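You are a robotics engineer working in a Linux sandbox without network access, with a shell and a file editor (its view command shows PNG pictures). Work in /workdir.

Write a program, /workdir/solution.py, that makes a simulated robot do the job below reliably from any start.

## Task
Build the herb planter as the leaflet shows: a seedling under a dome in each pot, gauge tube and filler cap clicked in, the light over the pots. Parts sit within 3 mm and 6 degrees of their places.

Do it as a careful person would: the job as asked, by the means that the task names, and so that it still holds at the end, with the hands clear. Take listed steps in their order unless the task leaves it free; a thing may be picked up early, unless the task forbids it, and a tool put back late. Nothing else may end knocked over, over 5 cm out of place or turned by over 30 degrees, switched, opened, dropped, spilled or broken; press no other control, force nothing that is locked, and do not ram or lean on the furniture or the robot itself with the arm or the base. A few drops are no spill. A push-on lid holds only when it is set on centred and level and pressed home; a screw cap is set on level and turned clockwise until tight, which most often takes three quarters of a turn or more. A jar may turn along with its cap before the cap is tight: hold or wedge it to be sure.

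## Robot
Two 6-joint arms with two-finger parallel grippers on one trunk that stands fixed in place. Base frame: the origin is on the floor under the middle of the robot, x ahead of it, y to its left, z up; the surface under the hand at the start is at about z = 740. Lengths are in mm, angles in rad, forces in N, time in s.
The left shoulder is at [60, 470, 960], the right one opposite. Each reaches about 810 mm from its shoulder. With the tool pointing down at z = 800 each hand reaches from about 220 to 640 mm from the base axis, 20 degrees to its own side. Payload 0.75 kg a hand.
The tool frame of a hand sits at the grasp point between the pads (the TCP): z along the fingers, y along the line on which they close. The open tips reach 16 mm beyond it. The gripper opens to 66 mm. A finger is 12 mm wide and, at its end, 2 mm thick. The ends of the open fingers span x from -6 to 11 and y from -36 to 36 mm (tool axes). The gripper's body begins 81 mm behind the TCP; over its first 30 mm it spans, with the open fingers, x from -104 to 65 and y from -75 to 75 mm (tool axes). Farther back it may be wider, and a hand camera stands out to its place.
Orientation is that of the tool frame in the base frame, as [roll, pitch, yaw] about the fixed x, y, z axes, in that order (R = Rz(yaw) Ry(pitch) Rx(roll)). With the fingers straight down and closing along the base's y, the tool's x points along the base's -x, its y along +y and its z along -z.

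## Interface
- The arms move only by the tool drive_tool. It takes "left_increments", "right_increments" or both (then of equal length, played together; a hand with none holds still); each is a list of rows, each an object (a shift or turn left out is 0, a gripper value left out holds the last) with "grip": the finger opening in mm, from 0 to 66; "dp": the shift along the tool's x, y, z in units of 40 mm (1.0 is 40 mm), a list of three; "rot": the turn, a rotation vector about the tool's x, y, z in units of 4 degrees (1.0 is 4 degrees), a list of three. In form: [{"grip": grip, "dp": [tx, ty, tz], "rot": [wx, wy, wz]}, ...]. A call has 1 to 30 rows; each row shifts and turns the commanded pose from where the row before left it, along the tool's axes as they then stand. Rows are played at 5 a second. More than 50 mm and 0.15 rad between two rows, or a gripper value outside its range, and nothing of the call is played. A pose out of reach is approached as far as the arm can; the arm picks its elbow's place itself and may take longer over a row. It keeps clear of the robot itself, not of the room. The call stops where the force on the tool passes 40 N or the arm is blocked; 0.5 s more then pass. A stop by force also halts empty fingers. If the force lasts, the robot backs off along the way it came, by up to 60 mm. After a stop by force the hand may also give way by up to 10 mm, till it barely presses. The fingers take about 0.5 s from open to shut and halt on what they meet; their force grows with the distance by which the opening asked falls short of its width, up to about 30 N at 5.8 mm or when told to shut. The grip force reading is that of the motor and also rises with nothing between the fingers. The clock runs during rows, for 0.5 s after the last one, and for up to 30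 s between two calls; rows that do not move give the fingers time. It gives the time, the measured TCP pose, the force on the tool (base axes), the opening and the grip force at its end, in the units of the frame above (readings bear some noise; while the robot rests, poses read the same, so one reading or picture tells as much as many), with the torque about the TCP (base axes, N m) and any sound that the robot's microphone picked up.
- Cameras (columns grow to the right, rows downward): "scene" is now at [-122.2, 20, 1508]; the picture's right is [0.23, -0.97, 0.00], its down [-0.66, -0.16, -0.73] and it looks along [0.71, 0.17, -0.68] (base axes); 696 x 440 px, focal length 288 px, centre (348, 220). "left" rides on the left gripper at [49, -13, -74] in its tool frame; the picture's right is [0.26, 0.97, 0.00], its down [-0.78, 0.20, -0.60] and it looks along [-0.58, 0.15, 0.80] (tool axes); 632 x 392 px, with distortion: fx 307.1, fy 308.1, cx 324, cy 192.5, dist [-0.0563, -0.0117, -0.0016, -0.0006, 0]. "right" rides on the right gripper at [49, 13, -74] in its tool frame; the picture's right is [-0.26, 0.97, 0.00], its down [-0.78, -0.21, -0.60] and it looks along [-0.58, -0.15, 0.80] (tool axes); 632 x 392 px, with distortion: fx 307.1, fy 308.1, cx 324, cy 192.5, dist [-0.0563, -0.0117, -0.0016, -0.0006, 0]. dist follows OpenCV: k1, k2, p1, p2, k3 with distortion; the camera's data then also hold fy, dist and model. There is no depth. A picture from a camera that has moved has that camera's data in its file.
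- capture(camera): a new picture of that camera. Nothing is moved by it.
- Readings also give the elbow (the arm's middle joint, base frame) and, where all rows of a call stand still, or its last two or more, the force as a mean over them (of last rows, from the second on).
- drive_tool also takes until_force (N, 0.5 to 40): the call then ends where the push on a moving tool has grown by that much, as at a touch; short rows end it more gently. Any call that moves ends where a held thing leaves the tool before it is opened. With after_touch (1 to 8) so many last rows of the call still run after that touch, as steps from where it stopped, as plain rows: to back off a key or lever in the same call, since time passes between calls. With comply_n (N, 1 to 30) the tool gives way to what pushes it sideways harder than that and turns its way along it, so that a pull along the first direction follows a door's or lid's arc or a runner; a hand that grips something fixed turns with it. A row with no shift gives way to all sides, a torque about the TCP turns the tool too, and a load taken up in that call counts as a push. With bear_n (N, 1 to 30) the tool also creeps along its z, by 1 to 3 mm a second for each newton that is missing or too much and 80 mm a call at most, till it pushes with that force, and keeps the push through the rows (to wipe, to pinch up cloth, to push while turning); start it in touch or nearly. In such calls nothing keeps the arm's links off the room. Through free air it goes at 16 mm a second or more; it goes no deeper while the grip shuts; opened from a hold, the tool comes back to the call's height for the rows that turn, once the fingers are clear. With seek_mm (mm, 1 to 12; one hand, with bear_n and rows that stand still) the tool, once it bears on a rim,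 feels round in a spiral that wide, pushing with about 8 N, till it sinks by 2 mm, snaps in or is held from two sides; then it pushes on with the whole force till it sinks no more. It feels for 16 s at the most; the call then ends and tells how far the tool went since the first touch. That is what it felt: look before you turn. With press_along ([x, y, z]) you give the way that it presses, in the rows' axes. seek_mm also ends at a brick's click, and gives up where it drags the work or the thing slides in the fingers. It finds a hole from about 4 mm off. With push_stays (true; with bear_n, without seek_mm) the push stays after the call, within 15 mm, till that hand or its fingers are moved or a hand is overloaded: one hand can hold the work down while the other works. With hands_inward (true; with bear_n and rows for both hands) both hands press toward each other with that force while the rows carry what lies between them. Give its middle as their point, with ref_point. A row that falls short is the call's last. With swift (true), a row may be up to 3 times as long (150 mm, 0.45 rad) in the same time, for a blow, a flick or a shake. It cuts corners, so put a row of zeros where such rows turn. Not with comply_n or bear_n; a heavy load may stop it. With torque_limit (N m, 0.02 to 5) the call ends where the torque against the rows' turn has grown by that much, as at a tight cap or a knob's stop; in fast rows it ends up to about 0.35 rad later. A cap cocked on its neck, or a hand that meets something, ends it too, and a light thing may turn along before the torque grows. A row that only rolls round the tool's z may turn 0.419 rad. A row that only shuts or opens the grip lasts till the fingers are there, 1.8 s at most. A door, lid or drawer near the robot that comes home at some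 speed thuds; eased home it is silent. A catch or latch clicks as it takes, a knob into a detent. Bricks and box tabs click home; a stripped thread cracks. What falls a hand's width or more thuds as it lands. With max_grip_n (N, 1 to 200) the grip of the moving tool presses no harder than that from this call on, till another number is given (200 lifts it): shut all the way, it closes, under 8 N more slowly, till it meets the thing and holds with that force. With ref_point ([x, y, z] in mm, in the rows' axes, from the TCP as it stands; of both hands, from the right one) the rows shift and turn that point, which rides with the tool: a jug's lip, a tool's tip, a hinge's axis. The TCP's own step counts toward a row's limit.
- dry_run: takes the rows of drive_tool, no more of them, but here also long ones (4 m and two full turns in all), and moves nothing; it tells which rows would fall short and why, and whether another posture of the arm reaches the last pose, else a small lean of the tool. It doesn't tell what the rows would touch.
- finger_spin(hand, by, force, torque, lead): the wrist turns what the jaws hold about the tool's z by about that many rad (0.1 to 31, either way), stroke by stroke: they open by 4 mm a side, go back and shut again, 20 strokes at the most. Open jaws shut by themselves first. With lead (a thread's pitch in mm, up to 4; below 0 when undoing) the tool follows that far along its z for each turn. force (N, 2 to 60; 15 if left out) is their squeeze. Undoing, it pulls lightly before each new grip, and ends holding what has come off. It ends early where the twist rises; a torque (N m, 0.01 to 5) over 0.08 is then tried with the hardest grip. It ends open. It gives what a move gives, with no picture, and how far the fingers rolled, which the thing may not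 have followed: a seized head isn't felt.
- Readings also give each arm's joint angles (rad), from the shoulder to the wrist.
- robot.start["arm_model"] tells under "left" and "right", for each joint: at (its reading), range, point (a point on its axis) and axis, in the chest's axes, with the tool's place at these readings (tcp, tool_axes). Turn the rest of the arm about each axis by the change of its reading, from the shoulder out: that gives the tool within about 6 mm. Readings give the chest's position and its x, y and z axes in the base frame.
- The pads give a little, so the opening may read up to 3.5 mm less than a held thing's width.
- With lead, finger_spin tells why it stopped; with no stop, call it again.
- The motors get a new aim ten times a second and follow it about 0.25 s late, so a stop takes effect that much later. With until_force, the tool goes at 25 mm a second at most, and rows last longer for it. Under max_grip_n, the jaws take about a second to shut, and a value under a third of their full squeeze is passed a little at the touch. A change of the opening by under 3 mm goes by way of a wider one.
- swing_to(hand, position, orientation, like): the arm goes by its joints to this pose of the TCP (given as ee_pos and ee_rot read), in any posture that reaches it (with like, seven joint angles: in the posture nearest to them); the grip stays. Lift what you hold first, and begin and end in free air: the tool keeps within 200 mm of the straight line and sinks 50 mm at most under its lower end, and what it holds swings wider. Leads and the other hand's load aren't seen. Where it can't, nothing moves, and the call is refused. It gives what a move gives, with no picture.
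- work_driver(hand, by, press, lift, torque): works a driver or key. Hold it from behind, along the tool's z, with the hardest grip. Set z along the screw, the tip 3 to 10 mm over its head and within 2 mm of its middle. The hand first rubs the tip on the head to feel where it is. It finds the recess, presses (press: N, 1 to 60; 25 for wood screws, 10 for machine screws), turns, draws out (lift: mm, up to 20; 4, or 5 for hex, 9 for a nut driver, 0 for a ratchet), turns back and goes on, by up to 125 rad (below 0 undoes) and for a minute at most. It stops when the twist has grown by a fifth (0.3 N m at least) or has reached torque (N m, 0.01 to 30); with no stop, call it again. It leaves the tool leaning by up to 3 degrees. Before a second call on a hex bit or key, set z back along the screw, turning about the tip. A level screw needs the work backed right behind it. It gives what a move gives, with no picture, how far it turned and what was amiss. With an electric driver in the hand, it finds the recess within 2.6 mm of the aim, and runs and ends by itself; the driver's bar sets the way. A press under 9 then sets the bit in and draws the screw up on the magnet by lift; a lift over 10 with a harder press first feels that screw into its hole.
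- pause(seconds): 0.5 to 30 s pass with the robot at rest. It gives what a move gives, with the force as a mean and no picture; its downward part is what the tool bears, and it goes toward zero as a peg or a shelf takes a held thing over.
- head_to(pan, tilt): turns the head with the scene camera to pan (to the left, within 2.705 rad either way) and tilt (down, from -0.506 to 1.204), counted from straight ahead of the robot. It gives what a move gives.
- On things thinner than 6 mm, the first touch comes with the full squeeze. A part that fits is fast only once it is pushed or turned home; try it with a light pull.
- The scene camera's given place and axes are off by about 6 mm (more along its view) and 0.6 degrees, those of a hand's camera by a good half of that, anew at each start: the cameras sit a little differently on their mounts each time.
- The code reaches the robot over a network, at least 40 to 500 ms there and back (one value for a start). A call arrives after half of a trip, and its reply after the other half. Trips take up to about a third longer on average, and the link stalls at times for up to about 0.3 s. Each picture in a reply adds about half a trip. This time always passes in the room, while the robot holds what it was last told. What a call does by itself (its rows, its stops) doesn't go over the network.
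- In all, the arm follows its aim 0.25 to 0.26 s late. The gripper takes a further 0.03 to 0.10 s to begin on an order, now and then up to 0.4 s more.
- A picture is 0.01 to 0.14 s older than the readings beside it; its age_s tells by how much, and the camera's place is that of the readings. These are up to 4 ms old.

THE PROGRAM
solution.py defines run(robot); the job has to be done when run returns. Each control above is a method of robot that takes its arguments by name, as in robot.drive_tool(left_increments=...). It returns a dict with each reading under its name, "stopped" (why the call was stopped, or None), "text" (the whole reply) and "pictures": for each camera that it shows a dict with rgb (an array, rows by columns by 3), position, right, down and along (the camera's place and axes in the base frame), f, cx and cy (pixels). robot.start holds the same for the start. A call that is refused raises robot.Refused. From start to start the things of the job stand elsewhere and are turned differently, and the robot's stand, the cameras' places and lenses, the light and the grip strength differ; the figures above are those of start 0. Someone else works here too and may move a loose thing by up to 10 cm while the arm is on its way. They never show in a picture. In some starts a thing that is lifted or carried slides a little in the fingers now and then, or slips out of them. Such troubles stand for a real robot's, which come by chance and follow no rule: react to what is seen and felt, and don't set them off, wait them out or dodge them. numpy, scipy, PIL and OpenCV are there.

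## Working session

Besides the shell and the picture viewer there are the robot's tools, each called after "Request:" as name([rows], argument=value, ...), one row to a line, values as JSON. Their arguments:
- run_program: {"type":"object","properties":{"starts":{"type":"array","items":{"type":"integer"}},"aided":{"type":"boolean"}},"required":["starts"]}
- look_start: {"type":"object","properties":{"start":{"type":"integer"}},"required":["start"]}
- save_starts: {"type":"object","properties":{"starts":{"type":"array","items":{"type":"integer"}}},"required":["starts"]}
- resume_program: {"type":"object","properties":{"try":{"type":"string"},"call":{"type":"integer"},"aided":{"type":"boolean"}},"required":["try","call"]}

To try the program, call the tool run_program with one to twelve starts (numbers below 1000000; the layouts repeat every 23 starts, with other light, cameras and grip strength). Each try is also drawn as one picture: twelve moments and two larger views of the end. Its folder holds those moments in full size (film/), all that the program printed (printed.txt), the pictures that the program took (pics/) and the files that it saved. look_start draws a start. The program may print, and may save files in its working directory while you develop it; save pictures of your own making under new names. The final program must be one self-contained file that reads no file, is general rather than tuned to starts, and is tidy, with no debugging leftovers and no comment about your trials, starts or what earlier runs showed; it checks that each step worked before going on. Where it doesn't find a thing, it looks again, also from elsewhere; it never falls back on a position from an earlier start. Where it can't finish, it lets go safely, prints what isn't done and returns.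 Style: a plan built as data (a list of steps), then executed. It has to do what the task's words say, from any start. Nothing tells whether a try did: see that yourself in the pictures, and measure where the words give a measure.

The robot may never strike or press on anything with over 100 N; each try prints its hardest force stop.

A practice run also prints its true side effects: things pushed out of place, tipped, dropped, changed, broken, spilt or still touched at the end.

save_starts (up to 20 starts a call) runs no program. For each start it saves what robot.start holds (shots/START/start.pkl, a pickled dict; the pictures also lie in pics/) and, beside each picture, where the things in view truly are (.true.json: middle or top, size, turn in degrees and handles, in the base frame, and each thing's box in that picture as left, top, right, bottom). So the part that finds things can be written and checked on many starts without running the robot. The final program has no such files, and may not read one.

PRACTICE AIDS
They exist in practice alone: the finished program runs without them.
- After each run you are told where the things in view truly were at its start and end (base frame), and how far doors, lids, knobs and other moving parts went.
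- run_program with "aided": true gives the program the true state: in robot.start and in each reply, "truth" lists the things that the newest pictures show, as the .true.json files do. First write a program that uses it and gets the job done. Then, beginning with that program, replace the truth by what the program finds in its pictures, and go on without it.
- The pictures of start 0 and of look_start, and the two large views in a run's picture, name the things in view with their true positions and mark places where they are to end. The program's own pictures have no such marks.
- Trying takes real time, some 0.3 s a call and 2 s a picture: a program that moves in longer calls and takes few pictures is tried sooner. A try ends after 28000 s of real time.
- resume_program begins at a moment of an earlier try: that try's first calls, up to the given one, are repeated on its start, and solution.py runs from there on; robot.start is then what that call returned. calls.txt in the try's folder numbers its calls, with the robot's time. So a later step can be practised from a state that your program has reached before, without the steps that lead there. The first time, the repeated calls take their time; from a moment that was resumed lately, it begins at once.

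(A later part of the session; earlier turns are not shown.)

```bash
cd /workdir/dev; cat src/50_search.py src/60_world.py
```

```text
# ---------------------------------------------------------------- searching pictures

class Template:
    """A thing's edges and colour marks in one view, to be tried at many poses near its own."""

    def __init__(self, view, thing, area=None, scene=(), most=60):
        self.view, self.shape, self.pose = view, thing.shape, thing.pose
        self.area, self.most = view.layer("open") if area is None else area, most
        self.others = [other for other in scene if other is not thing and not other.shape.clear]
        self.marks = [(colour, carry(thing.pose, marks)) for colour, marks in thing.shape.marks]
        self.weight = view.weight(thing.middle)

    def edges(self):
        """Points spread evenly over the edges in the picture, and twice the angle of each one's normal."""
        view = self.view
        points, spans = self.shape.edges(carry(invert(self.pose), view.eye))
        points, spans = carry(self.pose, points), spans @ self.pose[:3, :3].T
        along = (view.project(points + 0.1 * spans) - view.project(points)) * 10
        stretch = np.minimum(np.linalg.norm(along, axis=1), 40) + 1e-9
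        for other in self.others:
            stretch[other.hides(points, view.eye)] = 1e-9
        picks = np.searchsorted(np.cumsum(stretch), (np.arange(self.most) + 0.5) / self.most * stretch.sum())
        angles = 2 * np.arctan2(along[picks, 0], -along[picks, 1])
        return points[picks], np.c_[np.cos(angles), np.sin(angles)].astype(np.float32)

    def pixels(self, points, moves):
        poses = (invert(self.view.pose) @ moves).astype(np.float32)
        return self.view.pixels(points.astype(np.float32) @ poses[:, :3, :3].transpose(0, 2, 1) + poses[:, None, :3, 3])

    def edge_score(self, moves, blur):
        """For each move, the agreement of the edges in view, and the share that is in view."""
        points, normals = self.edges
        pixels = self.pixels(points, moves)
        shown = self.view.look_up(self.area, pixels)
        agreement = (self.view.look_up(blur, pixels) * normals).sum(2) * (max(1.0, 0.6 * blur) / 127)
        return self.weight * np.array([(np.maximum(agreement, -0.1) * shown).mean(1), shown.mean(1)])

    def colour_score(self, moves):
        total = np.zeros((2, len(moves)))
        for colour, points in self.marks:
            pixels = self.pixels(points, moves)
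            shown = self.view.look_up(self.area, pixels)
            match = self.view.look_up(colour.removeprefix("not "), pixels) / 255
            total += [((1 - match if colour.startswith("not ") else match) * shown).mean(1), shown.mean(1)]
        return self.weight * total / max(len(self.marks), 1)


def share(score):
    return score[0] / (score[1] + 0.06)


def likeness(templates, moves, blur):
    return share(sum(t.edge_score(moves, blur) for t in templates)) + share(sum(t.colour_score(moves) for t in templates))


def climb(score, spread, rounds, count):
    """The best step that sampling finds, drawing ever closer round the best samples."""
    random, spread = np.random.default_rng(0), np.asarray(spread, float)
    middle, scatter = np.zeros(len(spread)), np.eye(len(spread))
    best = middle
    for index in range(rounds):
        draws = middle + random.normal(size=(count, len(spread))) @ np.linalg.cholesky(scatter).T
        draws[0] = best
        leaders = draws[np.argsort(-score(draws * spread, index / rounds))[:max(6, count // 12)]]
        scatter = 0.3 * scatter + 0.7 * (leaders - middle).T @ (leaders - middle) / len(leaders)
        middle, best = leaders.mean(0), leaders[0]
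    return best * spread


def snap(fit, views, spread, areas=None, scene=()):
    """Moves a fit's thing to where it looks most like the pictures, within about the spread."""
    thing, free = fit.thing, np.flatnonzero(spread)
    templates = [Template(view, thing, areas and areas[view], scene) for view in views if view.faces(thing)]
    if not templates:
        return 0.0
    anchor = fit.anchor @ motion(fit.step)

    def moves(steps):
        return anchor @ motions(steps @ np.eye(6)[free]) @ invert(anchor)

    def score(steps, progress):
        return likeness(templates, moves(steps), 3.0 if progress < 0.5 else 1.0) - 0.004 * ((steps / spread[free]) ** 2).sum(1)

    best = moves(climb(score, spread[free], 8, 50 * len(free))[None])
    fit.step[:] = step_of(invert(fit.anchor) @ best[0] @ anchor)
    fit.update()
    return float(likeness(templates, best, 1.0)[0])


def best_fit(thing, views, scene, spread, anchor=None):
    """Fits a thing from many starts within about the spread, as like edges side by side can trap a single fit."""
    guess, random, fits = thing.pose, np.random.default_rng(0), []
    stray = spread * (spread > np.repeat((0.4 * DEG, 1.2), 3))

    def merit(fit):
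        return fit.rating - 0.01 * ((fit.step / spread) ** 2).sum()

    for index in range(20 if stray.any() else 1):
        thing.pose = guess
        fit = Fit(thing, spread, anchor)
        if index in (1, 2):
            snap(fit, views, 0.5 * index * stray, scene=scene)
        elif index:
            fit.step[:] = max(fits, key=merit).step + random.normal(size=6) * stray * random.uniform(0.1, 0.6)
            fit.update()
        adjust(views, [fit], scene, (6, 4, 3, 2, 2))
        fits.append(fit)
        if index > 7 and max(fits, key=merit).rating > 1:
            break
    fit = max(fits, key=merit)
    fit.update()
    return fit


def scan(shape, stance, views, areas, spots, count):
    """The poses, in one stance and at one of the spots each, where the shape looks most like the pictures."""
    standing = abs(stance[2, 2]) > 0.99
    period = shape.period if stance is shape.stances[0] else 2 * math.pi
    yaws = [0.0] if standing and shape.round else np.arange(-period / 2, period / 2, 1.4 * shape.grain / shape.radius)
    scores = np.zeros((len(yaws), len(spots)))
    tiles = np.unique(np.floor(spots[:, :2] / (50 * shape.grain)), axis=0, return_inverse=True)[1].ravel()
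    for members in (np.flatnonzero(tiles == tile) for tile in range(tiles.max() + 1)):
        middle = spots[members].mean(0)
        moves = motions(np.c_[np.zeros((len(members), 3)), spots[members] - middle])
        worth = {view: view.look_up(areas[view], view.project(spots[members] + 20 * UP)).mean() * view.weight(middle) for view in views}
        seeing = sorted((view for view in views if worth[view]), key=worth.get)[-6:]
        for index, yaw in enumerate(yaws if seeing else ()):
            templates = [Template(view, Thing(shape, upright(*middle, yaw) @ stance), areas[view], most=36) for view in seeing]
            colour = share(sum(template.colour_score(moves) for template in templates))
            likely = colour > 0.5
            if likely.any():
                edges = sum(template.edge_score(moves[likely], 1.0 if shape.grain < 5 else 3.0) for template in templates)
                scores[index, members[likely]] = np.minimum(colour[likely], 0.85) + share(edges)
    best, poses = scores.max(0), []
    while len(poses) < count and best.max() > 0:
        index = best.argmax()
        poses.append(upright(*spots[index], yaws[scores[:, index].argmax()]) @ stance)
        best[np.linalg.norm(spots - spots[index], axis=1) < 4 * shape.grain] = 0
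    return poses


def find_mount(views):
    """Finds where the camera sits on its hand from the fingers' outlines, which all its pictures share."""
    calibration, blend = views[0].calibration, copy.copy(views[0])
    blend.rgb = np.mean([view.rgb for view in views], 0).astype(np.uint8)
    blend.calibration, blend.given, blend.layers = None, calibration.given_mount, {}
    blend.update()
    fingers, spread = Thing(Fingers(blend.gap), np.eye(4)), np.r_[[0.3 * DEG] * 3, 3.0, 3.0, 6.0]
    fit = Fit(fingers, spread, blend.pose)
    template = Template(blend, fingers)

    def score(steps, progress):
        moves = blend.pose @ motions(np.c_[0 * steps, steps]) @ invert(blend.pose)
        return template.edge_score(moves, 7.0 if progress < 0.5 else 3.0)[0]

    fit.step[3:] = climb(score, 1.3 * spread[3:], 8, 400)
    fit.update()
    adjust([blend], [fit], (), (8, 5, 3, 2, 2))
    if fit.support > 0.6:
        calibration.seen_mount = invert(fingers.pose) @ calibration.given_mount
    for view in views:
        view.forget()
        view.update()
    return fit.support


def align(views, things):
    """Finds an arm's errors roughly, so that its pictures agree with the things already known."""
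    calibration = views[0].calibration
    templates = {view: [Template(view, thing, scene=things, most=50) for thing in things if view.faces(thing)] for view in views}
    slopes = {view: calibration.slopes(view.reading, view.pose) * Calibration.SPREAD for view in views}
    # The errors turn the hand by degrees, but shift its fingertips by millimetres only.
    shifts = np.vstack([(adjoint(invert(view.tool)) @ slopes[view])[3:] for view in views]) / (5.0 * math.sqrt(len(views)))
    root = np.linalg.cholesky(np.linalg.inv(np.eye(shifts.shape[1]) + shifts.T @ shifts))
    slopes = {view: adjoint(invert(view.pose)) @ slopes[view] @ root for view in views}
    modes = np.linalg.svd(np.vstack([np.repeat((300, 1), 3)[:, None] * own for own in slopes.values()]))[2][:4].T
    spread = np.r_[[1.4] * 4, 13.0, 10.0]

    def score(steps, progress):
        total = -0.02 * ((steps / spread) ** 2).sum(1)
        for view, group in templates.items():
            moves = view.pose @ np.linalg.inv(motions(steps[:, :4] @ (slopes[view] @ modes).T)) @ invert(view.pose)
            moves[:, :2, 3] += steps[:, 4:]
            for template in group:
                matched, shown = template.colour_score(moves)
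                total += matched - 0.6 * shown + template.edge_score(moves, 7.0 if progress < 0.6 else 3.0)[0]
        return total

    best = climb(score, spread, 12, 250)
    calibration.values += Calibration.SPREAD * (root @ modes @ best[:4])
    for view in views:
        view.update()
    return best[4:]
# ---------------------------------------------------------------- the things on the table

SEEN, SURE = 0.55, 0.7
FLOORS = {TRAY: 4.0, TROUGH: 4.3, DECK: PLATE}


def resting(thing, shift):
    """How far a thing at rest may be from a guess at its pose."""
    height, tilt = (3.0, 2.0) if thing.shape in (DECK, LAMP, LEAFLET) or tilt_of(thing.pose) > 0.1 else (0.3, 0.1)
    return spread_of(shift, height, tilt, shift / thing.shape.radius / DEG)


class World:
    """The things whose poses are known, those that were lost, those built in by name, and the table's outline."""

    def __init__(self):
        self.things, self.lost, self.built, self.corners = [], [], {}, None

    def all(self, *shapes):
        return [thing for thing in self.things if thing.shape in shapes]

    def first(self, shape):
        return next(iter(self.all(shape)), None)

    def loose(self, *shapes):
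        return [thing for thing in self.all(*shapes) if thing not in self.built.values()]

    @property
    def base(self):
        """The part by which the planter is best seen."""
        return self.built.get("deck") or self.built["trough"]

    def without(self, thing):
        return [other for other in self.things if other is not thing]

    def lose(self, thing):
        """Notes that a thing has to be looked for. The planter stays an obstacle meanwhile."""
        self.lost.append(thing)
        if thing not in self.built.values():
            self.things = self.without(thing)

    def move(self, thing, pose):
        """Gives a thing a new pose. What is built moves as one."""
        change = motion(step_of(pose @ invert(thing.pose)))
        for other in self.built.values() if thing in self.built.values() else [thing]:
            other.pose = change @ other.pose

    def refit(self, views, thing, shift, least=15):
        """Fits a resting thing's place and turn to pictures, if they show at least so much of its edges."""
        before = thing.pose
        turning = 0.01 if thing.shape.round and tilt_of(before) < 0.2 else shift / thing.shape.radius / DEG
        fit = best_fit(thing, views, self.things, spread_of(shift, 1.0, 0.15, turning))
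        fit.step[[0, 1, 5] if fit.rating > SEEN and fit.seen > least else slice(None)] = 0
        fit.update()
        after, thing.pose = thing.pose, before
        self.move(thing, after)
        return fit

    def find_table(self, view):
        xs, ys = np.arange(100, 1000, 4), np.arange(-1000, 1000, 4)
        spots = lattice(xs, ys, [TABLE])
        blue = ndimage.binary_opening(view.look_up("blue", view.project(spots)).reshape(len(xs), len(ys)) > 160, iterations=2)
        labels = ndimage.label(ndimage.binary_dilation(blue, iterations=3))[0] * blue
        top = spots[labels.ravel() == np.bincount(labels[blue]).argmax(), :2]
        self.corners = cv2.boxPoints(cv2.minAreaRect(top.astype(np.float32))).astype(float)

    def inland(self, points):
        """How far the points lie inside the table's edge."""
        sides = np.roll(self.corners, -1, 0) - self.corners
        normals = sides[:, ::-1] * (-1, 1) / np.linalg.norm(sides, axis=1)[:, None]
        return (points[..., :2] @ normals.T - (self.corners * normals).sum(1)).min(-1)

    def ground(self, spots):
        """The spots, each at the height of the table or of the highest floor that covers it."""
        spots = np.c_[spots[:, :2], np.full(len(spots), TABLE)]
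        for thing in self.all(*FLOORS):
            inside = (np.abs(carry(invert(thing.pose), spots)[:, :2]) < thing.shape.high[:2]).all(1)
            spots[inside, 2] = np.maximum(spots[inside, 2], thing.pose[2, 3] + FLOORS[thing.shape])
        return spots

    def spots(self, grain, margin=0.0, near=None, reach=math.inf):
        """A grid of spots on the table, perhaps only those within reach of a point."""
        spots = lattice(*(np.arange(low, high, grain) for low, high in zip(self.corners.min(0), self.corners.max(0))))
        spots = spots[self.inland(spots) > margin]
        return self.ground(spots if near is None else spots[np.linalg.norm(spots - near[:2], axis=1) < reach])

    def overlaps(self, thing):
        inner = carry(thing.pose, thing.shape.middle + 0.75 * (thing.shape.skin - thing.shape.middle))
        return any(other.distance(inner).min() < 0 or length(other.middle - thing.middle) < 25 for other in self.things
                   if other is not thing and (other.shape is TRAY) == (thing.shape is TRAY))

    def search(self, shape, views, count=1, fallen=False, near=None, reach=math.inf):
        """Adds up to count more things of one shape that the views show; fallen ones may lie anyhow, also on the planter."""
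        spots = self.spots(shape.grain, 0.6 * (shape.high - shape.middle)[:2].min(), near, reach)
        floors = () if shape is TRAY else FLOORS if fallen else (TRAY,)
        solid = [thing for thing in self.things if thing.shape not in floors]
        for thing in solid if shape.grain < 5 else ():
            spots = spots[thing.distance(spots + 10 * UP) > 5]
        areas = {view: view.unexplained(solid) for view in views}
        rated, found, step = [], [], 0.7 * shape.grain
        for stance in shape.stances[:None if fallen else 1] if len(spots) else ():
            for pose in scan(shape, stance, views, areas, spots, count + 7):
                thing = Thing(shape, pose)
                fit = Fit(thing, resting(thing, 2 * shape.grain))
                snap(fit, views, np.array([0, 0, step / shape.radius, step, step, 0]), areas)
                if not self.overlaps(fit.thing):
                    adjust(views, [fit], self.things, (4, 3, 2))
                    templates = [Template(view, fit.thing, areas[view]) for view in views]
                    rated.append((fit.rating + likeness(templates, np.eye(4)[None], 1.0)[0], fit))
        for _, fit in sorted(rated, key=lambda pair: -pair[0]):
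            if fit.rating > SURE and len(found) < count and not self.overlaps(fit.thing):
                found.append(fit.thing)
                self.things.append(fit.thing)

    def refine(self, views, reaches, shift=3.0):
        """Fits the cameras and all things to each other."""
        fits = [Fit(thing, resting(thing, shift)) for thing in self.things]
        adjust(views, fits, self.things, reaches, calibrate=True)
        return fits

    def turn_trough(self, views):
        """Settles at which end of the trough the float's well stands."""
        trough = self.first(TROUGH)
        poses, edges = (trough.pose, trough.pose @ turned(z=math.pi)), []
        for trough.pose in poses:
            outlines = [Outline(view, trough, self.things).near((*GAUGE, 42), 20) for view in views]
            edges.append(sum(outline.measure(2).support()[0] for outline in outlines if len(outline.points)))
        trough.pose = poses[int(np.argmax(edges))]

    def survey(self, overview, views):
        """Finds everything from the head's picture and the hands' pictures, calibrating the arms on the way."""
        self.find_table(overview)
        for shape in (TROUGH, LEAFLET, DECK, LAMP):
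            self.search(shape, [overview])
        if not self.all(TROUGH):
            raise Trouble("the trough is not to be seen")
        shifts = []
        for calibration in dict.fromkeys(view.calibration for view in views):
            own = [view for view in views if view.calibration is calibration]
            find_mount(own)
            shifts.append(align(own, self.things))
        move = frame((*np.mean(shifts, 0), 0))
        for thing in self.things:
            thing.pose = move @ thing.pose
        views = [overview, *views]
        overview.given = move @ overview.given
        overview.update()
        self.refine(views, (14, 10, 7, 5), 15.0)
        self.turn_trough(views)
        self.refine(views, (5, 4, 3), 10.0)
        self.find_table(overview)
        for group in ((TRAY,), (POT, SEEDLING), (CAP, FLOAT, POST, DOME, TUBE)):
            for shape in group:
                self.search(shape, views, STOCK[shape])
            fits = self.refine(views, (4, 3, 2))
        self.things = [fit.thing for fit in fits if fit.rating > SURE or fit.thing.shape is TROUGH]
        if self.missing():
            self.complete(views)
            self.refine(views, (4, 3, 2))
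        self.built["trough"] = self.first(TROUGH)
        self.lost = [Thing(shape, self.base.pose) for shape in self.missing() if shape not in (TRAY, LEAFLET)]

    def missing(self):
        return [shape for shape, count in STOCK.items() if len(self.all(shape)) < count]

    def complete(self, views, near=None, reach=math.inf):
        """Looks for what is missing, also lying down or upside down."""
        for shape in self.missing():
            self.search(shape, views, STOCK[shape] - len(self.all(shape)), True, near, reach)

    def find_seated(self, views):
        """Counts a lost part as built in if it has fallen into its seat."""
        for step in PLAN:
            if step.name not in self.built and step.on in self.built and step.shape in self.missing() and not step.clicks:
                thing = Thing(step.shape, self.built[step.on].pose @ step.seat)
                rating, sits = self.fit_seated(views, step, thing)
                if rating > SURE and sits:
                    self.things.append(thing)
                    self.built[step.name] = thing

    def fit_seated(self, views, step, thing, looseness=1.0):
        """Fits a part near its seat. Gives the rating, and whether the part sits there for all that the pictures show."""
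        seat = thing.pose = min(self.built[step.on].pose @ step.seat @ turns_of(step.shape), key=lambda pose: length(pose - thing.pose))
        fit = best_fit(thing, views, self.things, looseness * spread_of(2, 2.5, 3, 2))
        off = invert(seat) @ thing.pose
        sits = fit.seen < 20 or (fit.rating > SEEN and length(off[:3, 3]) < 3.5 and tilt_of(off) < 6.5 * DEG)
        if sits:
            thing.pose = seat
        return fit.rating, sits

    def find_planter(self, views):
        """Finds the planter again after it was moved, and tells whether the views show it."""
        base, rated = self.base, []
        before, areas = base.pose, {view: view.layer("open") for view in views}
        spots = self.spots(base.shape.grain / 2, near=base.middle, reach=140) * (1, 1, 0) + before[2, 3] * UP
        for pose in [before] + scan(base.shape, np.eye(4), views, areas, spots, 4):
            self.move(base, upright(*pose[:3, 3], yaw_of(before) + wrapped(yaw_of(pose) - yaw_of(before), math.pi)))
            rated.append((self.refit(views, base, 12.0).rating, base.pose))
        rating, pose = max(rated, key=lambda pair: pair[0])
        self.move(base, pose if rating > SEEN else before)
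        return rating > SEEN

    def review(self, views, near=None, reach=math.inf):
        """Drops the loose things that the views do not show where they were, and looks for all that is lost."""
        if self.base in self.lost and self.find_planter(views):
            self.lost = [thing for thing in self.lost if thing is not self.base]
        self.find_seated(views)
        fits = [Fit(thing, resting(thing, 3.0)) for thing in self.loose(*STOCK) if thing.shape not in (TRAY, LEAFLET)]
        adjust(views, fits, self.things, (4, 3, 2))
        for fit in fits:
            if fit.seen < 30 or fit.rating < SURE:
                fit.thing.pose = fit.guess
            if fit.seen > 30 and fit.rating < SEEN:
                self.lose(fit.thing)
        self.complete(views, near, reach)
        self.lost = [thing for thing in self.lost if thing is self.base or thing.shape in self.missing()]
```

```bash
cd /workdir/dev; cat harness.py build.py ed.py sm.sh tr.sh vs.py
```

```text
import os; os.environ['OMP_NUM_THREADS']=os.environ['OPENBLAS_NUM_THREADS']='1'
import sys,pickle,time,glob; sys.path.insert(0,'/workdir/dev')
import sol; from sol import *
np.set_printoptions(suppress=True,linewidth=200,precision=1)
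def draw(view,things,scene,z=1.5):
    im=view.rgb[...,::-1].copy(); m=view.layer('open'); im[(m==0)&(cv2.dilate(m,np.ones((3,3)))>0)]=(255,0,255)
    im=cv2.resize(im,None,fx=z,fy=z,interpolation=cv2.INTER_CUBIC)
    for t in things:
        o=Outline(view,t,scene)
        if not len(o.points): continue
        o.measure(2); ok=(o.strength>0)&(abs(o.misses())<1.1)
        for u,k in zip((view.project(carry(t.pose,o.points))+.5)*z-.5,ok):
            cv2.circle(im,tuple(np.rint(u*8).astype(int).tolist()),8,(0,255,255) if k else (0,0,255),-1,cv2.LINE_AA,3)
    return im
CMD={}
class Rec:
    def __init__(s,robot,n=0):
        s.r=robot; s.start=robot.start; s.Refused=robot.Refused; s.n=n; s.truth={}; s.last=robot.start; s.file=open('trace.txt','w',buffering=1); s.pic=0; s.raw=[]
    def log(s,*a): print(*a,file=s.file)
    def __getattr__(s,name):
        def call(**kw):
            d=getattr(s.r,name)(**kw); s.n+=1
            if name=='capture':
                s.pic=s.n; s.truth=d.get('truth'); s.log(s.n,'capture',kw['camera'])
            else:
                s.last=d; s.raw.append((s.n,name,kw,{k:v for k,v in d.items() if k not in ('pictures','truth')},CMD.get('c'))); side=kw.get('hand') or ('left' if 'left_increments' in kw else 'right'); rows=kw.get(side+'_increments',[])
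                extra=[l for l in d['text'].split('\n') if not l.startswith(('left_','right_','clock','chest','head pan')) and 'joints allow' not in l]
                s.log(s.n,'%.0fs'%d['clock'],side[0],len(rows),{k:(np.round(v,2).tolist()) for k,v in kw.items() if not k.endswith('increments') and k!='hand'} or '',np.array(d[side+'_ee_pos']),'F',np.array(d[side+'_contact_force']),'gap',d[side+'_finger_gap'],d[side+'_grip_force'],' | '.join(extra))
            return d
        return call
REC=None
def log(*a): REC.log('   ',*a)
def save(b,name):
    r=b.robot; b.robot=None; b.head_poses=None
    for a in b.arms:
        a.robot=None
        if a.view: a.view.forget()
    pickle.dump((b,r.n),open(f'cp_{name}.pkl'.replace(' ','_'),'wb')); b.robot=r
    for a in b.arms: a.robot=r
    pickle.dump(r.raw,open('raw.pkl','wb')); log('CHECKPOINT',name,r.n); pass
def begin(robot,resume=None):
    global REC
    REC=Rec(robot)
    if resume:
        b,REC.n=pickle.load(open(resume,'rb')); b.robot=REC
        for a in b.arms: a.robot=REC; a.__dict__.setdefault('clicked',False)
    else: b=Builder(REC)
    return b
FITS={}
def dump(b,view,fit,tag):
    FITS.setdefault(REC.pic,[]).append(fit.thing)
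    cv2.imwrite(f'v{REC.pic:04d}.jpg',draw(view,FITS[REC.pic],b.world.things))
    layers=view.layers; view.layers={}; pickle.dump((view,[(t.shape.name,t.pose) for t in b.world.things]),open(f'v{REC.pic:04d}.pkl','wb')); view.layers=layers
    t=fit.thing; tr=[x for x in REC.truth or [] if t.shape.name.split()[-1]==x['name'].split()[-1] or (t.shape is LAMP and x['name']=='grow light')]
    e=min((t.middle-x['centre'] for x in tr),key=length,default='')
    log(tag,t.shape.name,'step',fit.step[:3]/DEG,fit.step[3:],'doubt',fit.doubt[:3]/DEG,fit.doubt[3:],'rating %.2f seen %.0f'%(fit.rating,fit.seen),'vs truth',e)
def wrap(cls,name,after):
    f=getattr(cls,name)
    def g(*a,**k):
        r=f(*a,**k); after(r,*a,**k); return r
    setattr(cls,name,g)
class B: pass
def _refit(fit,w,views,*a,**k):
    b=B(); b.world=w; dump(b,views[-1],fit,'refit')
wrap(World,'refit',_refit)
def _review(r,w,views,*a,**k):
    cv2.imwrite(f'v{REC.pic:04d}.jpg',draw(views[-1],w.things,w.things))
    log('reviewed; lost',[t.shape.name for t in w.lost],'missing',[s.name for s in w.missing()],'not upright',[(t.shape.name,t.middle.round().tolist(),round(tilt_of(t.pose)/DEG)) for t in w.things if tilt_of(t.pose)>.1 and t.shape is not LEAFLET])
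wrap(World,'review',_review)
_rev=World.review
def review(w,views,*a):
    for v in views: v.forget()
    pickle.dump((w,views,a),open(f'review{REC.pic:04d}.pkl','wb')); return _rev(w,views,*a)
World.review=review
wrap(Builder,'fit_load',lambda fit,b,arm,view,*a,**k:dump(b,view,fit,'load'))
wrap(Arm,'nudge',lambda r,arm,pose,h:log('miss',arm.miss(raised(pose,h)),turn_of(arm.pose@invert(pose))/DEG))
_drive=Arm.drive
def drive(arm,*a,**k):
    CMD['c']=arm.command; return _drive(arm,*a,**k)
Arm.drive=drive
def show_route(r):
    t=r.start@r.grasp; e=r.end@r.grasp
    log('route %.1f'%r.cost,r.thing.shape.name,r.final,r.arm.side,'tilt %.0f'%(math.acos(-r.grasp[2,2])/DEG),'q',inverse(r.arm.side,t).round(2).tolist(),inverse(r.arm.side,e).round(2).tolist())
SH={s.name:s for s in STOCK}
def _shape(n): return SH[n]
Shape.__reduce__=lambda s:(_shape,(s.name,))
SH['footprint']=FOOTPRINT
sol.log,sol.dump,sol.show_route=log,dump,show_route

def _seated(r,w,views,step,thing,*a):
    log('verdict',step.name,'rating %.2f'%r[0],r[1])
wrap(World,'fit_seated',_seated)
_bf=sol.best_fit
def best_fit(thing,views,scene,spread,anchor=None):
    fit=_bf(thing,views,scene,spread,anchor); who=sys._getframe(1).f_code.co_name
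    if who in ('fit_seated','fit_lean'):
        b=B(); b.world=B(); b.world.things=scene; dump(b,views[-1],fit,who)
    return fit
sol.best_fit=best_fit
_work=Builder.work
class Stop(Exception): pass
UNTIL=[None]
def work(b,move,*a):
    name=a[0].name if a else move.__name__
    if name in b.world.built: return True
    r=_work(b,move,*a)
    if r: save(b,name)
    else: log('FAILED',name); print('FAILED',name)
    if name==UNTIL[0]: raise Stop
    return r
Builder.work=work
def finish(b,site=False,until=None):
    UNTIL[0]=until
    try:
        if site: b.work(b.site_trough)
        b.build()
    except Stop: pass
    b.work(b.withdraw); print('undone',b.undone(),'cpu %.0f'%time.process_time())
def whole(robot,until=None):
    b=begin(robot)
    if b.work(b.survey): finish(b,True,until)
def resume(robot,run,name,until=None):
    finish(begin(robot,glob.glob(f'/workdir/runs/{run}*/cp_{name}.pkl')[0]),name=='survey',until)
import glob,sys
src='\n\n'.join(open(f).read().rstrip('\n')+'\n' for f in sorted(glob.glob('/workdir/dev/src/*.py')))
open('/workdir/dev/sol.py','w').write(src)
def sub(p,*pairs):
    p='/workdir/dev/src/'+p; s=open(p).read()
    for a,b in zip(pairs[::2],pairs[1::2]):
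        assert s.count(a)==1,(p,a,s.count(a)); s=s.replace(a,b)
    open(p,'w').write(s)
def cut(p,a,b,new):
    p='/workdir/dev/src/'+p; s=open(p).read(); i=s.index(a); j=s.index(b,i) if b else len(s)
    open(p,'w').write(s[:i]+new+s[j:])
#!/bin/bash
# sm.sh RUN : short summary of each start of a run
for d in /workdir/runs/$1*; do echo "== $(basename $d) $(grep -E '^[0-9]+ [0-9]+s' $d/trace.txt | tail -1 | cut -d' ' -f1,2) $(tail -1 $d/printed.txt | cut -c1-150)"
awk '/^[0-9]/{n=$1} /CHECKPOINT/{last=$2$3; if (t>1) printf "  [%s touches %d]\n", last, t; t=0} /touched/{t++} /TROUBLE|FAILED|reviewed|stopped|False$|heard: [^s]/{print "  " n, "after " last ":", $0}' $d/trace.txt | tr -s ' ' | cut -c1-${2:-220}; done
#!/bin/bash
# tr.sh RUN from to
f=$(ls -d /workdir/runs/$1*|head -1)/trace.txt
awk -v a=$2 -v b=$3 '/^[0-9]/{n=$1} n>=a&&n<=b' $f | sed 's/stops so far: [0-9]*, the hardest at [0-9]* N//; s/(the readings are from after the stop)//; s/press_along/pa/' | awk '/^    miss/{printf " %s",$0; next}{printf "\n%s",$0}END{print ""}' | tr -s ' ' | cut -c1-${4:-330}
import sys,cv2,glob
from show import sheet
run=glob.glob(f'/workdir/runs/{sys.argv[1]}*')[0]
ims=[]
for n in sys.argv[2:]:
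    im=cv2.imread(f'{run}/v{int(n):04d}.jpg'); im=cv2.resize(im,None,fx=.78,fy=.78,interpolation=cv2.INTER_AREA) if len(sys.argv)>4 else im; cv2.putText(im,n,(5,20),0,.7,(0,255,0),2); ims.append(im)
sheet(ims,2 if len(ims)>2 else 1,'/tmp/v.png')
```

```bash
cd /workdir/dev; ./sm.sh 031_start1 170 | grep -v verdict | head -20; grep -n CHECKPOINT ../runs/031_start{1,2,3,4,5,6}/trace.txt | awk -F: '{print $1,$3}' | sed 's#../runs/031_##; s#/trace.txt##; s/CHECKPOINT//' | tr -s ' ' | awk '{a[$1]=a[$1] " |" $2 $3 " " $4} END{for(k in a) print k, a[k]}' | sort
```

```text
== 031_start1 362 892s undone ['pot 3', 'pot 4', 'seedling 1', 'seedling 2', 'seedling 3', 'seedling 4', 'dome 1', 'dome 2', 'dome 3', 'dome 4', 'post', 'lamp'] cpu 127
 278 after pot1: TROUBLE the pot 2 is not in its seat
 284 after pot1: reviewed; lost ['pot'] missing ['pot'] not upright []
 290 after pot1: reviewed; lost [] missing [] not upright [('pot', [335.0, -39.0, 827.0], 77)]
 343 after pot2: 343 838s r 11 [306.7 21.9 862.6] F [-1.3 -3.9 2.6] gap 0.0 25.6 stops so far: 1, the hardest at 40 N | stopped in row 7 (right hand): the force on the to
 343 after pot2: TROUBLE the pot slipped out
 353 after pot2: reviewed; lost ['pot', 'pot'] missing ['pot'] not upright [('pot', [389.0, -9.0, 832.0], 180)]
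 359 after pot2: reviewed; lost [] missing [] not upright [('pot', [389.0, -7.0, 833.0], 179), ('pot', [337.0, -32.0, 827.0], 77)]
 359 after pot2: TROUBLE no grasp takes the pot 3 to its seat
 361 after pot2: TROUBLE no grasp takes the pot 3 to its seat
 361 after pot2: TROUBLE no grasp takes the pot 3 to its seat
 361 after pot2: TROUBLE no grasp takes the pot 3 to its seat
 361 after pot2: TROUBLE no grasp takes the pot 3 to its seat
 361 after pot2: TROUBLE no grasp takes the pot 3 to its seat
 361 after pot2: TROUBLE no grasp takes the pot 3 to its seat
 361 after pot2: TROUBLE no grasp takes the pot 3 to its seat
 361 after pot2: TROUBLE no grasp takes the pot 3 to its seat
 361 after pot2: TROUBLE no grasp takes the pot 3 to its seat
 361 after pot2: TROUBLE no grasp takes the pot 3 to its seat
 361 after pot2: FAILED pot 3
start1  |survey42  |site_trough95  |deck118  |float148  |fillercap 192 |gaugetube 219 |pot1 242 |pot2 327 |withdraw362 
start2  |survey42  |site_trough120  |deck152  |float179  |fillercap 203 |gaugetube 276 |pot1 301 |pot2 324 |pot3 349 |pot4 374 |seedling1 403 |seedling2 431 |seedling3 453 |seedling4 482 |dome1 515 |dome2 542 |dome3 567 |dome4 598 |post622  |lamp647  |inspect653  |withdraw654 
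start3  |survey42  |site_trough78  |deck105  |float208  |fillercap 233 |withdraw270 
start4  |survey42  |site_trough89  |deck119  |float149  |fillercap 181 |gaugetube 229 |pot1 257 |pot2 280 |pot3 310 |pot4 337 |seedling1 432 |seedling2 553 |withdraw747 
start5  |survey42  |site_trough75  |deck98  |float123  |fillercap 153 |gaugetube 199 |pot1 226 |withdraw577 
start6  |survey42  |site_trough94  |deck122  |float148  |fillercap 177 |withdraw454 
```

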